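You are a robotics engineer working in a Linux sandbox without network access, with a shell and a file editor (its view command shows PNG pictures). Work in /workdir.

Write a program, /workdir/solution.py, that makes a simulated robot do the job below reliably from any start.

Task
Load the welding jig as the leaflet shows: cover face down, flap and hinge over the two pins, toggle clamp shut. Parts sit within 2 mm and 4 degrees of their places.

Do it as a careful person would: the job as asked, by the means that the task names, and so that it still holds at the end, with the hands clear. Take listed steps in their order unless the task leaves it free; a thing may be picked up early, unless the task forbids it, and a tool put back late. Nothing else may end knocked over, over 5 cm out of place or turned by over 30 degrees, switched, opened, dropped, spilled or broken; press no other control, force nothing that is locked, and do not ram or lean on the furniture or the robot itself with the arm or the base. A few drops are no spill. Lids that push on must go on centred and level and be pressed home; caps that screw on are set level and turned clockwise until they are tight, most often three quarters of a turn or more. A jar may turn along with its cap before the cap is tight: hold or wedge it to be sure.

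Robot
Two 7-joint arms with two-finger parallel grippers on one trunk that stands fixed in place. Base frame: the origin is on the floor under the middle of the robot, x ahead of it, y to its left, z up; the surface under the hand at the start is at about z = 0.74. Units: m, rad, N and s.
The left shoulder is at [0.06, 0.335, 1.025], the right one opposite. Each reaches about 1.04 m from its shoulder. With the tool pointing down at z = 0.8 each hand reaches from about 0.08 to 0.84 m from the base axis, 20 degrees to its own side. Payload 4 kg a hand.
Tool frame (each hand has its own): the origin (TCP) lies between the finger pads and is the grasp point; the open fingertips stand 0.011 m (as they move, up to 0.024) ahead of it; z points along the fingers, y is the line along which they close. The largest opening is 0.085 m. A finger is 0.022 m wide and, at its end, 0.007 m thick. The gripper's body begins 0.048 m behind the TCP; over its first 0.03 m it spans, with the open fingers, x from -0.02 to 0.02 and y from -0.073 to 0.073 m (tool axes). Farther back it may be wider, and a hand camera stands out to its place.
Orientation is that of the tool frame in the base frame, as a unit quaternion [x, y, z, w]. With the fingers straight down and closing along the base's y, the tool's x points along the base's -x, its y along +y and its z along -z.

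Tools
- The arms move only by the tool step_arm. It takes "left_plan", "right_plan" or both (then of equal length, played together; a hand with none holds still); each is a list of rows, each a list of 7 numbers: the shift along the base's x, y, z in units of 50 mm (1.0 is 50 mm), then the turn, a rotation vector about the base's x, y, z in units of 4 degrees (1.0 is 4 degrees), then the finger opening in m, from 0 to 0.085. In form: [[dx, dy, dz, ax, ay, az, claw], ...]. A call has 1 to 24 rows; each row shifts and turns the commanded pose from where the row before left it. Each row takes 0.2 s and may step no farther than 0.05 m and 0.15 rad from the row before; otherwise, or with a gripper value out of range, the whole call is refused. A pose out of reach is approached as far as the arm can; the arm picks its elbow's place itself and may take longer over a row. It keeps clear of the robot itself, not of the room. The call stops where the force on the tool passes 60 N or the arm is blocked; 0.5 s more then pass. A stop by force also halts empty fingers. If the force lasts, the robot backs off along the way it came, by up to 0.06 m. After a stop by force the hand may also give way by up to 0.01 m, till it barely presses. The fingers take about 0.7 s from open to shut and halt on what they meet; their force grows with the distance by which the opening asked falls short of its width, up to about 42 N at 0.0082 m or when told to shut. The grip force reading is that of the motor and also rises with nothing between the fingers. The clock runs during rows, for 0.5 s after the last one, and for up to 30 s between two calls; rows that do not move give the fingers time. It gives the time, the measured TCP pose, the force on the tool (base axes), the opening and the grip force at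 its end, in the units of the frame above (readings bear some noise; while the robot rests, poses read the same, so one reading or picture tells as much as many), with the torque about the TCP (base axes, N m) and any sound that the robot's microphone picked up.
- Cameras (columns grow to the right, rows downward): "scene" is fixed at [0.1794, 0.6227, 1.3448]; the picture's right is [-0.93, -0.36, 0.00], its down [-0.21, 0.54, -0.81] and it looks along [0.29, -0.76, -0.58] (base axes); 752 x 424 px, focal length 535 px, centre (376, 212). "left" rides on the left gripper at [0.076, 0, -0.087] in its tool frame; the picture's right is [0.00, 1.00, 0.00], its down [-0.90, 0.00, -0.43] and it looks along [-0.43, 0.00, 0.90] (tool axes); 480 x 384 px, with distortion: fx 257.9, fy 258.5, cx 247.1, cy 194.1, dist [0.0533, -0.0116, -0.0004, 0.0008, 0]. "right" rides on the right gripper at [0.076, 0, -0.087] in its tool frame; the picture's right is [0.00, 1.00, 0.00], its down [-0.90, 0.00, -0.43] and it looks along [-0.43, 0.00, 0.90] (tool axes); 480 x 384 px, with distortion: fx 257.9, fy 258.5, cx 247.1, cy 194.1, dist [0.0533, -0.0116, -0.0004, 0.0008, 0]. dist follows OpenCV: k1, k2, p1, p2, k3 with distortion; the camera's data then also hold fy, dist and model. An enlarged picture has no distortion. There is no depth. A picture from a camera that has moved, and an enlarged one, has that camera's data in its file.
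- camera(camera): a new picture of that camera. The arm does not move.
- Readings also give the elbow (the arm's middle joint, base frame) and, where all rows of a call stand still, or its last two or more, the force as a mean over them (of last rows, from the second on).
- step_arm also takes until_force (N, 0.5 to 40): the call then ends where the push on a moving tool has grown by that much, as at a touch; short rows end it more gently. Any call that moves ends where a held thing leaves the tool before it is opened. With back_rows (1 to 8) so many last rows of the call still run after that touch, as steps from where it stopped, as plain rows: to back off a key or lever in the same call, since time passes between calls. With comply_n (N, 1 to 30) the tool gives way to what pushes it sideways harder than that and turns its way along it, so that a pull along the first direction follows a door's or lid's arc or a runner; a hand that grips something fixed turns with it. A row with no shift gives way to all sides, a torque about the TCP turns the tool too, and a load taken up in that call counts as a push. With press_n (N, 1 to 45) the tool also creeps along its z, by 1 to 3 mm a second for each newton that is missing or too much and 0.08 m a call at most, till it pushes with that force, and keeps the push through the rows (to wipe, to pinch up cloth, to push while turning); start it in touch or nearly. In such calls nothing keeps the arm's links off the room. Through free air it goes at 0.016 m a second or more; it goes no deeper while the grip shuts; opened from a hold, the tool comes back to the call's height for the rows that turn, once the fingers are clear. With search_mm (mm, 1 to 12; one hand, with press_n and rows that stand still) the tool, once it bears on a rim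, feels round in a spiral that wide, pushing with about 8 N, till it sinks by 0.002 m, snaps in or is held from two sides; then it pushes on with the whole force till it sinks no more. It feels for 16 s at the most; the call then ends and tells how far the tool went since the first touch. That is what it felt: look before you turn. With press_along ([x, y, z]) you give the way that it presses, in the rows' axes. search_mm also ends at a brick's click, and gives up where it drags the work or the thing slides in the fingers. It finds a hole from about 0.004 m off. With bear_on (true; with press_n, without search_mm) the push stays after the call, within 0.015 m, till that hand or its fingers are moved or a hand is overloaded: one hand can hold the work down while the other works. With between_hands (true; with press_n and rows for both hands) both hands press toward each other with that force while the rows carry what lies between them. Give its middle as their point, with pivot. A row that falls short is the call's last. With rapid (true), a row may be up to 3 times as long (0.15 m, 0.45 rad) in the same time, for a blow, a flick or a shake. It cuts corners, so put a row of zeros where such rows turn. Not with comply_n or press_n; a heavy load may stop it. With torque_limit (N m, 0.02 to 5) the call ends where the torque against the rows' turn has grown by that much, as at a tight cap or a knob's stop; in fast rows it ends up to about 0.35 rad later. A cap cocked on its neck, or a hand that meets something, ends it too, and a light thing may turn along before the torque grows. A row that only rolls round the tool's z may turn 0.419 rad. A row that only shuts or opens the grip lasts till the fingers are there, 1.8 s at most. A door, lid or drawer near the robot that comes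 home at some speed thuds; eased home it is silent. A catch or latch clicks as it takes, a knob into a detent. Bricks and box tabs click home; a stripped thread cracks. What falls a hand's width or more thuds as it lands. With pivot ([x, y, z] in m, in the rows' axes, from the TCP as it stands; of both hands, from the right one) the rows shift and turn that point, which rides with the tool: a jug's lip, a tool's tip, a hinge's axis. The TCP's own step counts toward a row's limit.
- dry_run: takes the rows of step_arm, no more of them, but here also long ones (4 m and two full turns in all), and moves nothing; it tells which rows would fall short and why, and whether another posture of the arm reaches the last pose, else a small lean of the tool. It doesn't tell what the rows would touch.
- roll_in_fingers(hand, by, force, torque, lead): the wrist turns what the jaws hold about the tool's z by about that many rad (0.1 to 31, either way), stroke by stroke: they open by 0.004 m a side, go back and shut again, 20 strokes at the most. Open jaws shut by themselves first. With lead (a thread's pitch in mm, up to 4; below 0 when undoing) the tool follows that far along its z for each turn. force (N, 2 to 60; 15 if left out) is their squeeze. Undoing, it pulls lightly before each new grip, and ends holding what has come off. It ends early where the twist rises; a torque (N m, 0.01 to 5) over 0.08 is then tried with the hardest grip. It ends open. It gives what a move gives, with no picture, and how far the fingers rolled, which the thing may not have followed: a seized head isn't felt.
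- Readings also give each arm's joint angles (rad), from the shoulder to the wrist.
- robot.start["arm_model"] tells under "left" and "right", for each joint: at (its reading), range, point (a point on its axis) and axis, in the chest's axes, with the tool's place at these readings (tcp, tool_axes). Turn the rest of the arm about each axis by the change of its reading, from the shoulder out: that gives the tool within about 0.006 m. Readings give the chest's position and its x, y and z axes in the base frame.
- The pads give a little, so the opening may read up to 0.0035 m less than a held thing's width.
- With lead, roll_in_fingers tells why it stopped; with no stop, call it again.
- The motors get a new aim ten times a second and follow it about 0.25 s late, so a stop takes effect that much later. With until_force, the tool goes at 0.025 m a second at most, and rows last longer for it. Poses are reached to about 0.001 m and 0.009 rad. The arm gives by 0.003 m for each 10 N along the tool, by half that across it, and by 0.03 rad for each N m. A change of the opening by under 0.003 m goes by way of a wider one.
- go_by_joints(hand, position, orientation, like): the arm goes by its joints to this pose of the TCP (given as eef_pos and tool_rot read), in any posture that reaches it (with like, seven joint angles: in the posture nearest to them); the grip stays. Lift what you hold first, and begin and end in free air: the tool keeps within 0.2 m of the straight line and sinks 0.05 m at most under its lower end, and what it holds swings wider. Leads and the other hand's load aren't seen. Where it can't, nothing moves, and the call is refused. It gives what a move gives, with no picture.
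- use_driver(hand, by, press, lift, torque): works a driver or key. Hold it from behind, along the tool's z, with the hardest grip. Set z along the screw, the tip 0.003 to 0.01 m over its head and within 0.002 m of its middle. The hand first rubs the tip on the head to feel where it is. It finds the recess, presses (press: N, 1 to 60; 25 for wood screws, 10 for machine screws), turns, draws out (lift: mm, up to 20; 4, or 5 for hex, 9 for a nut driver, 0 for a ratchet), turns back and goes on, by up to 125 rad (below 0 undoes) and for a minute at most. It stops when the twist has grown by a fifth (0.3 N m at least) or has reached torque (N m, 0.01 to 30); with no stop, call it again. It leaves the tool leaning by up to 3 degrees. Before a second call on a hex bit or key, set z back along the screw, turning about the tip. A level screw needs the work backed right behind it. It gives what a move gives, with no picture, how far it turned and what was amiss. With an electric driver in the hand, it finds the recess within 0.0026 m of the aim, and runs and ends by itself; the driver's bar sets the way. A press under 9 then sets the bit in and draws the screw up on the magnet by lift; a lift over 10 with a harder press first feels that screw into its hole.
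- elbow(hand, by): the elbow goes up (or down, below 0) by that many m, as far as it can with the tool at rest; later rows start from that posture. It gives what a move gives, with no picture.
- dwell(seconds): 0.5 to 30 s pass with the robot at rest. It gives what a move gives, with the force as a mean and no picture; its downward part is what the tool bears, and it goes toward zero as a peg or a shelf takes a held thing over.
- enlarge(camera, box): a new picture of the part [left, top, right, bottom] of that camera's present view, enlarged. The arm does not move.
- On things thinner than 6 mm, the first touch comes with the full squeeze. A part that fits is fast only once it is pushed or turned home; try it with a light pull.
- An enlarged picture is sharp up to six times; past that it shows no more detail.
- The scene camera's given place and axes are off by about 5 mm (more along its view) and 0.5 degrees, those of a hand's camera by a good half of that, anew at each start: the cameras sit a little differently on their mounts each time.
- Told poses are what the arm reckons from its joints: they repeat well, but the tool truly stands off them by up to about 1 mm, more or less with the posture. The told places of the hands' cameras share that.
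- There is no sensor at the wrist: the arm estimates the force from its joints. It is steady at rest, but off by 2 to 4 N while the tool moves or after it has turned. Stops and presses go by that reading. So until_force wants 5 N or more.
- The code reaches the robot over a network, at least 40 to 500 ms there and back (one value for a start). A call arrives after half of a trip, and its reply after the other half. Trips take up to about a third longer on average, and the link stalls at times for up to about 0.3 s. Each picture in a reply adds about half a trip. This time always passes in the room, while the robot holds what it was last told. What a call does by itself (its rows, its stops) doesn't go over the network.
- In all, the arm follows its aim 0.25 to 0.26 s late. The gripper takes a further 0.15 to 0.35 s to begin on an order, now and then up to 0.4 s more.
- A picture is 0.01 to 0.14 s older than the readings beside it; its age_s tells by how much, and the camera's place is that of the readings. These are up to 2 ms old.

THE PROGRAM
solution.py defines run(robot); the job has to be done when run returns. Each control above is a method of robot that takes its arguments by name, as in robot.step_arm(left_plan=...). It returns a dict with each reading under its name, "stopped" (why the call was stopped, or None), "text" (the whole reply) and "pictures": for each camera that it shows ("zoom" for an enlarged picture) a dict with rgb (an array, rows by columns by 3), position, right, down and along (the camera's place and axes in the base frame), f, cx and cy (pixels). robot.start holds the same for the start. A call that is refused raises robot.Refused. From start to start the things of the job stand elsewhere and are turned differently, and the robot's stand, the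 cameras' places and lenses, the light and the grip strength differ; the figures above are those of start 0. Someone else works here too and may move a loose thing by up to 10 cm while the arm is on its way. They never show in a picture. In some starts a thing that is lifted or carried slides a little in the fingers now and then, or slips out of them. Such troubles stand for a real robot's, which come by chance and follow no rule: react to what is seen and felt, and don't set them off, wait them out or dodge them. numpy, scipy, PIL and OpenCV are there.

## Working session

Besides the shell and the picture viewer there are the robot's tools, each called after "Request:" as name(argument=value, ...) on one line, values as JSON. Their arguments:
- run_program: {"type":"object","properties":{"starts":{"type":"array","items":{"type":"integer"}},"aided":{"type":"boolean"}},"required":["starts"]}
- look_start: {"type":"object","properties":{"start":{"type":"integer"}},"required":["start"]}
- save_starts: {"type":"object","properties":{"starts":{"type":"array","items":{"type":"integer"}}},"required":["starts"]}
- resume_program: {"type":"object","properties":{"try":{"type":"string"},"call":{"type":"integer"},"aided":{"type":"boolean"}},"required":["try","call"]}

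Start 0 reads:
time: 0.0
left_eef_pos: [0.4407, 0.1293, 1.1041]
left_tool_rot: [0.001, 1.0, 0.0, 0.0]
left_wrist_force: [0.0, 0.0, 0.0]
left_torque: [0.0, 0.0, 0.0]
left_width: 0.0851
left_finger_force: 0.1
left_joint angles: [0.066, 0.34, -0.62, 1.323, 0.195, 1.538, 2.48]
left_elbow: [0.197, 0.328, 1.423]
right_eef_pos: [0.4262, -0.1717, 1.0658]
right_tool_rot: [-0.001, 1.0, 0.001, 0.001]
right_wrist_force: [0.0, 0.0, 0.0]
right_torque: [0.0, 0.0, 0.0]
right_width: 0.0851
right_finger_force: 0.0
right_joint angles: [-0.188, 0.307, -0.805, 1.529, 0.222, 1.398, 2.513]
right_elbow: [0.179, -0.3601, 1.4269]
chest position: [-0.0, -0.0, 1.0247]
chest axes: [[1.0, 0.0004, 0.0], [-0.0004, 1.0, 0.0], [0.0, 0.0, 1.0]]
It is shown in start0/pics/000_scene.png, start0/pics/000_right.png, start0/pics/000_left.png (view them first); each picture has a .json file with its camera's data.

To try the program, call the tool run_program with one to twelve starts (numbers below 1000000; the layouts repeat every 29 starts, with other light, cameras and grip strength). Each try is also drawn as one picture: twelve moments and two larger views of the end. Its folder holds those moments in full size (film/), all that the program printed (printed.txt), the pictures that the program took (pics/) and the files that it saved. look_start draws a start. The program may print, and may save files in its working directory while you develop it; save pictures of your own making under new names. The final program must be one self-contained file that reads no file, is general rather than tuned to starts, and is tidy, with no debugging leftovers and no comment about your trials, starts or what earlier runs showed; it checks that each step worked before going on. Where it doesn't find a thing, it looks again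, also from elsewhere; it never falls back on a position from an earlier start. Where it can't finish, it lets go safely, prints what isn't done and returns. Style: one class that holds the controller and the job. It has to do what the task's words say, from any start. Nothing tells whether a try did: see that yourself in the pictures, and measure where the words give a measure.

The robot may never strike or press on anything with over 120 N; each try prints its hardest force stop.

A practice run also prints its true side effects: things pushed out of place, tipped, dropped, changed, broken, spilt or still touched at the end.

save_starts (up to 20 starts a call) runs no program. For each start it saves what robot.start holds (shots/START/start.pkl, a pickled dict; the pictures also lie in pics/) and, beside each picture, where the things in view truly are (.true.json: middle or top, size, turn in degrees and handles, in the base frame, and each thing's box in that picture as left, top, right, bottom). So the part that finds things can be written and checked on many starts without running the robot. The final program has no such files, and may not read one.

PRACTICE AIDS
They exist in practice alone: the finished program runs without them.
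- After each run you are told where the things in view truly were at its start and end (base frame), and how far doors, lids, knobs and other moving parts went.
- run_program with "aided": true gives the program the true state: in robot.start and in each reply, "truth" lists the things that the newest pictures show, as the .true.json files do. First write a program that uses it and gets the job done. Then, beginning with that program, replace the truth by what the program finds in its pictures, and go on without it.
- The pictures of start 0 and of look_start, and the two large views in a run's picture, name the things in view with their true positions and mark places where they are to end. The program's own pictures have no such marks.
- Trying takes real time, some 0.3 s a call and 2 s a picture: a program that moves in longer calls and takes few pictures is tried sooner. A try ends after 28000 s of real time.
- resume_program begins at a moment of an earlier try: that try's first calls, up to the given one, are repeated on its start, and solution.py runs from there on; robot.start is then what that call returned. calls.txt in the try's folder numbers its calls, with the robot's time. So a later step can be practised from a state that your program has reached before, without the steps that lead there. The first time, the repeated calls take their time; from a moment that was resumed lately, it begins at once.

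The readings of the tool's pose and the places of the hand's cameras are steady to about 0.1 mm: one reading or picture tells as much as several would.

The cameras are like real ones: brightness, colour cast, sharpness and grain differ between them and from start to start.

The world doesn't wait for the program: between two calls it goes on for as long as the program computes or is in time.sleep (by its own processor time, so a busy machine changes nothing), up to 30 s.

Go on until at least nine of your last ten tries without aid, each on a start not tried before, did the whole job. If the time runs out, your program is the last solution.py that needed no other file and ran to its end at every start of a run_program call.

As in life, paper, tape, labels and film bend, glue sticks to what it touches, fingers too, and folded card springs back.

```bash
cd /workdir; ls -laR . | head -50; cat start0/pics/*.json
```

```text
.:
total 16
drwxr-xr-x  4 agent agent 4096 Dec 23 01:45 .
drwxr-xr-x 22 root  root  4096 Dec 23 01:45 ..
drwxr-xr-x  2 agent agent 4096 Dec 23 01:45 pics
drwxr-xr-x  3 agent agent 4096 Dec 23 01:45 start0

./pics:
total 8
drwxr-xr-x 2 agent agent 4096 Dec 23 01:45 .
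drwxr-xr-x 4 agent agent 4096 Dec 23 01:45 ..

./start0:
total 12
drwxr-xr-x 3 agent agent 4096 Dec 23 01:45 .
drwxr-xr-x 4 agent agent 4096 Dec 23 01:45 ..
drwxr-xr-x 2 agent agent 4096 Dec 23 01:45 pics

./start0/pics:
total 940
drwxr-xr-x 2 agent agent   4096 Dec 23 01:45 .
drwxr-xr-x 3 agent agent   4096 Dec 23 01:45 ..
-rw-r--r-- 1 agent agent    273 Jan  1  1970 000_left.json
-rw-r--r-- 1 agent agent 245792 Jan  1  1970 000_left.png
-rw-r--r-- 1 agent agent    275 Jan  1  1970 000_right.json
-rw-r--r-- 1 agent agent 226700 Jan  1  1970 000_right.png
-rw-r--r-- 1 agent agent    198 Jan  1  1970 000_scene.json
-rw-r--r-- 1 agent agent 459150 Jan  1  1970 000_scene.png
{"position": [0.3635, 0.1279, 1.1907], "right": [-0.0002, 1.0, 0.001], "down": [0.9027, -0.0003, 0.4301], "along": [0.4301, 0.001, -0.9027], "f": 257.9, "cx": 247.1, "cy": 194.1, "fy": 258.5, "dist": [0.0533, -0.0116, -0.0004, 0.0008, 0], "model": "radial", "age_s": 0.033}{"position": [0.3487, -0.1718, 1.1519], "right": [-0.0028, 1.0, 0.0022], "down": [0.9029, 0.0016, 0.4298], "along": [0.4298, 0.0032, -0.9029], "f": 257.9, "cx": 247.1, "cy": 194.1, "fy": 258.5, "dist": [0.0533, -0.0116, -0.0004, 0.0008, 0], "model": "radial", "age_s": 0.033}{"position": [0.1794, 0.6227, 1.3448], "right": [-0.9324, -0.3614, 0.0], "down": [-0.2109, 0.544, -0.8122], "along": [0.2935, -0.7573, -0.5834], "f": 534.6, "cx": 376.0, "cy": 212.0, "age_s": 0.029}
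```

View /workdir/start0/pics/000_scene.png

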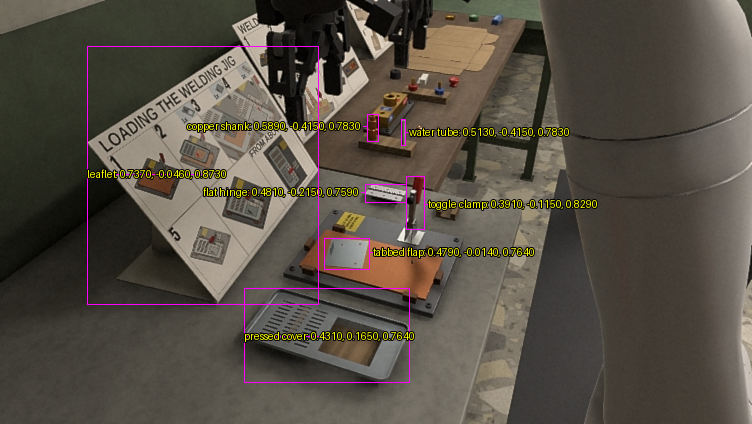

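View /workdir/start0/pics/000_right.png

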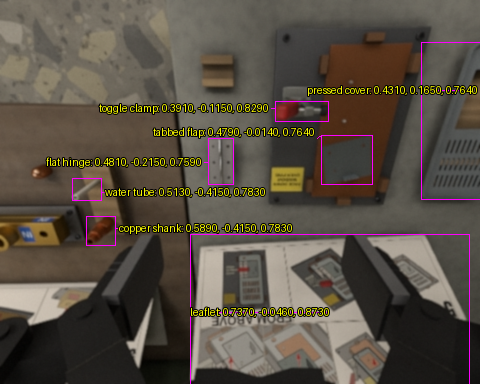

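View /workdir/start0/pics/000_left.png

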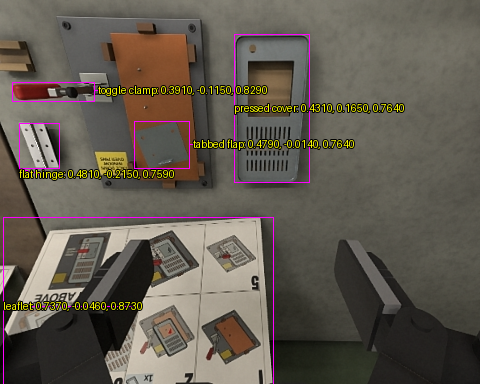

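Request:
save_starts(starts=[0,1,2,3,4,5,6,7,8,9,10,11,12,13,14])

```text
shots/0: start.pkl, pics/000_scene.true.json, pics/000_right.true.json, pics/000_left.true.json
shots/1: start.pkl, pics/000_scene.true.json, pics/000_right.true.json, pics/000_left.true.json
shots/2: start.pkl, pics/000_scene.true.json, pics/000_right.true.json, pics/000_left.true.json
shots/3: start.pkl, pics/000_scene.true.json, pics/000_right.true.json, pics/000_left.true.json
shots/4: start.pkl, pics/000_scene.true.json, pics/000_right.true.json, pics/000_left.true.json
shots/5: start.pkl, pics/000_scene.true.json, pics/000_right.true.json, pics/000_left.true.json
shots/6: start.pkl, pics/000_scene.true.json, pics/000_right.true.json, pics/000_left.true.json
shots/7: start.pkl, pics/000_scene.true.json, pics/000_right.true.json, pics/000_left.true.json
shots/8: start.pkl, pics/000_scene.true.json, pics/000_right.true.json, pics/000_left.true.json
shots/9: start.pkl, pics/000_scene.true.json, pics/000_right.true.json, pics/000_left.true.json
shots/10: start.pkl, pics/000_scene.true.json, pics/000_right.true.json, pics/000_left.true.json
shots/11: start.pkl, pics/000_scene.true.json, pics/000_right.true.json, pics/000_left.true.json
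shots/12: start.pkl, pics/000_scene.true.json, pics/000_right.true.json, pics/000_left.true.json
shots/13: start.pkl, pics/000_scene.true.json, pics/000_right.true.json, pics/000_left.true.json
shots/14: start.pkl, pics/000_scene.true.json, pics/000_right.true.json, pics/000_left.true.json
```

```bash
cd /workdir; nproc; free -g; python3 -c "
import numpy, scipy, cv2, PIL, sys; print(sys.version, numpy.__version__, scipy.__version__, cv2.__version__)"; pip list 2>/dev/null | head -50
```

```text
2
               total        used        free      shared  buff/cache   available
Mem:               3           0           3           0           0           3
Swap:              0           0           0
3.13.15 (main, Aug  5 2026, 12:25:43) [GCC 15.3.0] 2.3.5 1.16.1 4.12.0
```

Request:
save_starts(starts=[15,16,17,18,19,20,21,22,23,24,25,26,27,28])

```text
shots/15: start.pkl, pics/000_scene.true.json, pics/000_right.true.json, pics/000_left.true.json
shots/16: start.pkl, pics/000_scene.true.json, pics/000_right.true.json, pics/000_left.true.json
shots/17: start.pkl, pics/000_scene.true.json, pics/000_right.true.json, pics/000_left.true.json
shots/18: start.pkl, pics/000_scene.true.json, pics/000_right.true.json, pics/000_left.true.json
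shots/19: start.pkl, pics/000_scene.true.json, pics/000_right.true.json, pics/000_left.true.json
shots/20: start.pkl, pics/000_scene.true.json, pics/000_right.true.json, pics/000_left.true.json
shots/21: start.pkl, pics/000_scene.true.json, pics/000_right.true.json, pics/000_left.true.json
shots/22: start.pkl, pics/000_scene.true.json, pics/000_right.true.json, pics/000_left.true.json
shots/23: start.pkl, pics/000_scene.true.json, pics/000_right.true.json, pics/000_left.true.json
shots/24: start.pkl, pics/000_scene.true.json, pics/000_right.true.json, pics/000_left.true.json
shots/25: start.pkl, pics/000_scene.true.json, pics/000_right.true.json, pics/000_left.true.json
shots/26: start.pkl, pics/000_scene.true.json, pics/000_right.true.json, pics/000_left.true.json
shots/27: start.pkl, pics/000_scene.true.json, pics/000_right.true.json, pics/000_left.true.json
shots/28: start.pkl, pics/000_scene.true.json, pics/000_right.true.json, pics/000_left.true.json
```

```bash
cd /workdir; cat shots/0/pics/000_scene.true.json; echo; ls shots/0/pics; python3 -c "
import pickle
d=pickle.load(open('shots/0/start.pkl','rb'))
for k,v in d.items():
    if k=='pictures':
        for c,p in v.items(): print(c,{a:(b if a!='rgb' else b.shape) for a,b in p.items()})
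    else: print(k,repr(v))
"
```

```text
{"time_s": 0.0, "things": [{"name": "pressed cover", "centre": [0.431, 0.165, 0.764], "size": [0.105, 0.22, 0.008], "yaw": 90.0, "tilt": 180, "foot_top_z": [0.76, 0.768], "box": [244, 288, 409, 382]}, {"name": "tabbed flap", "centre": [0.479, -0.014, 0.764], "size": [0.066, 0.074, 0.017], "yaw": -167.0, "tilt": 0, "foot_top_z": [0.756, 0.773], "box": [324, 238, 369, 269]}, {"name": "flat hinge", "centre": [0.481, -0.215, 0.759], "size": [0.038, 0.075, 0.005], "yaw": -90.0, "tilt": 0, "foot_top_z": [0.756, 0.761], "box": [365, 184, 406, 202]}, {"name": "toggle clamp", "centre": [0.391, -0.115, 0.829], "handles": [[0.391, -0.127, 0.839]], "moves": "turns", "axis": [1.0, 0.0, 0.0], "pivot": [0.391, -0.098, 0.784], "now": 95.0, "shut_open": [0.0, 95.0], "box": [406, 176, 424, 229]}, {"name": "water tube", "centre": [0.513, -0.415, 0.783], "size": [0.008, 0.008, 0.075], "yaw": -90.0, "tilt": 0, "foot_top_z": [0.746, 0.821], "box": [401, 119, 405, 145]}, {"name": "copper shank", "centre": [0.589, -0.415, 0.783], "size": [0.027, 0.027, 0.073], "yaw": -90.0, "tilt": 0, "foot_top_z": [0.746, 0.819], "box": [367, 114, 378, 141]}, {"name": "leaflet", "centre": [0.737, -0.046, 0.873], "size": [0.42, 0.193, 0.265], "yaw": -86.0, "tilt": 0, "foot_top_z": [0.74, 1.005], "box": [87, 46, 318, 304]}]}
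000_left.json
000_left.png
000_left.true.json
000_right.json
000_right.png
000_right.true.json
000_scene.json
000_scene.png
000_scene.true.json
stopped None
text 'time: 0.0\nleft_eef_pos: [0.4407, 0.1293, 1.1041]\nleft_tool_rot: [0.001, 1.0, 0.0, 0.0]\nleft_wrist_force: [0.0, 0.0, 0.0]\nleft_torque: [0.0, 0.0, 0.0]\nleft_width: 0.0851\nleft_finger_force: 0.1\nleft_joint angles: [0.066, 0.34, -0.62, 1.323, 0.195, 1.538, 2.48]\nleft_elbow: [0.197, 0.328, 1.423]\nright_eef_pos: [0.4262, -0.1717, 1.0658]\nright_tool_rot: [-0.001, 1.0, 0.001, 0.001]\nright_wrist_force: [0.0, 0.0, 0.0]\nright_torque: [0.0, 0.0, 0.0]\nright_width: 0.0851\nright_finger_force: 0.0\nright_joint angles: [-0.188, 0.307, -0.805, 1.529, 0.222, 1.398, 2.513]\nright_elbow: [0.179, -0.3601, 1.4269]\nchest position: [-0.0, -0.0, 1.0247]\nchest axes: [[1.0, 0.0004, 0.0], [-0.0004, 1.0, 0.0], [0.0, 0.0, 1.0]]'
time 0.0
left_eef_pos [0.4407, 0.1293, 1.1041]
left_tool_rot [0.001, 1.0, 0.0, 0.0]
left_wrist_force [0.0, 0.0, 0.0]
left_torque [0.0, 0.0, 0.0]
left_width 0.0851
left_finger_force 0.1
left_joint angles [0.066, 0.34, -0.62, 1.323, 0.195, 1.538, 2.48]
left_elbow [0.197, 0.328, 1.423]
right_eef_pos [0.4262, -0.1717, 1.0658]
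right_tool_rot [-0.001, 1.0, 0.001, 0.001]
right_wrist_force [0.0, 0.0, 0.0]
right_torque [0.0, 0.0, 0.0]
right_width 0.0851
right_finger_force 0.0
right_joint angles [-0.188, 0.307, -0.805, 1.529, 0.222, 1.398, 2.513]
right_elbow [0.179, -0.3601, 1.4269]
chest position [-0.0, -0.0, 1.0247]
chest axes [[1.0, 0.0004, 0.0], [-0.0004, 1.0, 0.0], [0.0, 0.0, 1.0]]
scene {'position': array([0.1794, 0.6227, 1.3448]), 'right': array([-0.9324, -0.3614,  0.    ]), 'down': array([-0.2109,  0.544 , -0.8122]), 'along': array([ 0.2935, -0.7573, -0.5834]), 'f': 534.6, 'cx': 376.0, 'cy': 212.0, 'age_s': 0.029, 'rgb': (424, 752, 3)}
right {'position': array([ 0.3487, -0.1718,  1.1519]), 'right': array([-0.0028,  1.    ,  0.0022]), 'down': array([0.9029, 0.0016, 0.4298]), 'along': array([ 0.4298,  0.0032, -0.9029]), 'f': 257.9, 'cx': 247.1, 'cy': 194.1, 'fy': 258.5, 'dist': array([ 0.0533, -0.0116, -0.0004,  0.0008,  0.    ]), 'model': 'radial', 'age_s': 0.033, 'rgb': (384, 480, 3)}
left {'position': array([0.3635, 0.1279, 1.1907]), 'right': array([-2.e-04,  1.e+00,  1.e-03]), 'down': array([ 9.027e-01, -3.000e-04,  4.301e-01]), 'along': array([ 0.4301,  0.001 , -0.9027]), 'f': 257.9, 'cx': 247.1, 'cy': 194.1, 'fy': 258.5, 'dist': array([ 0.0533, -0.0116, -0.0004,  0.0008,  0.    ]), 'model': 'radial', 'age_s': 0.033, 'rgb': (384, 480, 3)}
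arm_model {'left': {'at': [0.06597, 0.33999, -0.61872, 1.32383, 0.19583, 1.53781, 2.47941], 'range': [[-3.05433, 3.05433], [-2.19911, 2.19911], [-3.05433, 3.05433], [0.03491, 2.53073], [-3.05433, 3.05433], [-2.04204, 2.04204], [-3.05433, 3.05433]], 'point': [[0.06, 0.33, -0.1284], [0.0604, 0.3354, 0.0], [0.1308, 0.3371, 0.1983], [0.1969, 0.3275, 0.3979], [0.3572, 0.1943, 0.3923], [0.4405, 0.1289, 0.3888], [0.4405, 0.1289, 0.2214]], 'axis': [[0.0, 0.0, -1.0], [0.0659, 0.9978, 0.0], [0.3327, -0.022, 0.9428], [0.5993, 0.7768, -0.1934], [0.7873, -0.6156, -0.0328], [0.616, 0.7877, 0.001], [0.0008, 0.0007, -1.0]], 'slides': [False, False, False, False, False, False, False], 'tcp': [0.4407, 0.129, 0.0793], 'tool_axes': [[-1.0, 0.0015, -0.0008], [0.0015, 1.0, 0.0007], [0.0008, 0.0007, -1.0]]}, 'right': {'at': [-0.18867, 0.307, -0.80372, 1.52926, 0.22166, 1.39818, 2.51327], 'range': [[-3.05433, 3.05433], [-2.19911, 2.19911], [-3.05433, 3.05433], [0.03491, 2.53073], [-3.05433, 3.05433], [-2.04204, 2.04204], [-3.05433, 3.05433]], 'point': [[0.06, -0.33, -0.1284], [0.059, -0.3353, 0.0], [0.1202, -0.3535, 0.2005], [0.1792, -0.3602, 0.4025], [0.3418, -0.2341, 0.3685], [0.426, -0.1725, 0.3505], [0.4261, -0.1721, 0.183]], 'axis': [[0.0, 0.0, 1.0], [0.1876, 0.9822, 0.0], [-0.2968, 0.0567, -0.9533], [-0.5439, 0.8105, 0.2175], [-0.7966, -0.5802, 0.1699], [-0.5886, 0.8084, 0.001], [-0.0009, -0.0019, 1.0]], 'slides': [False, False, False, False, False, False, False], 'tcp': [0.4262, -0.1718, 0.041], 'tool_axes': [[-1.0, -0.001, -0.0009], [-0.001, 1.0, 0.0019], [0.0009, 0.0019, -1.0]]}}
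```

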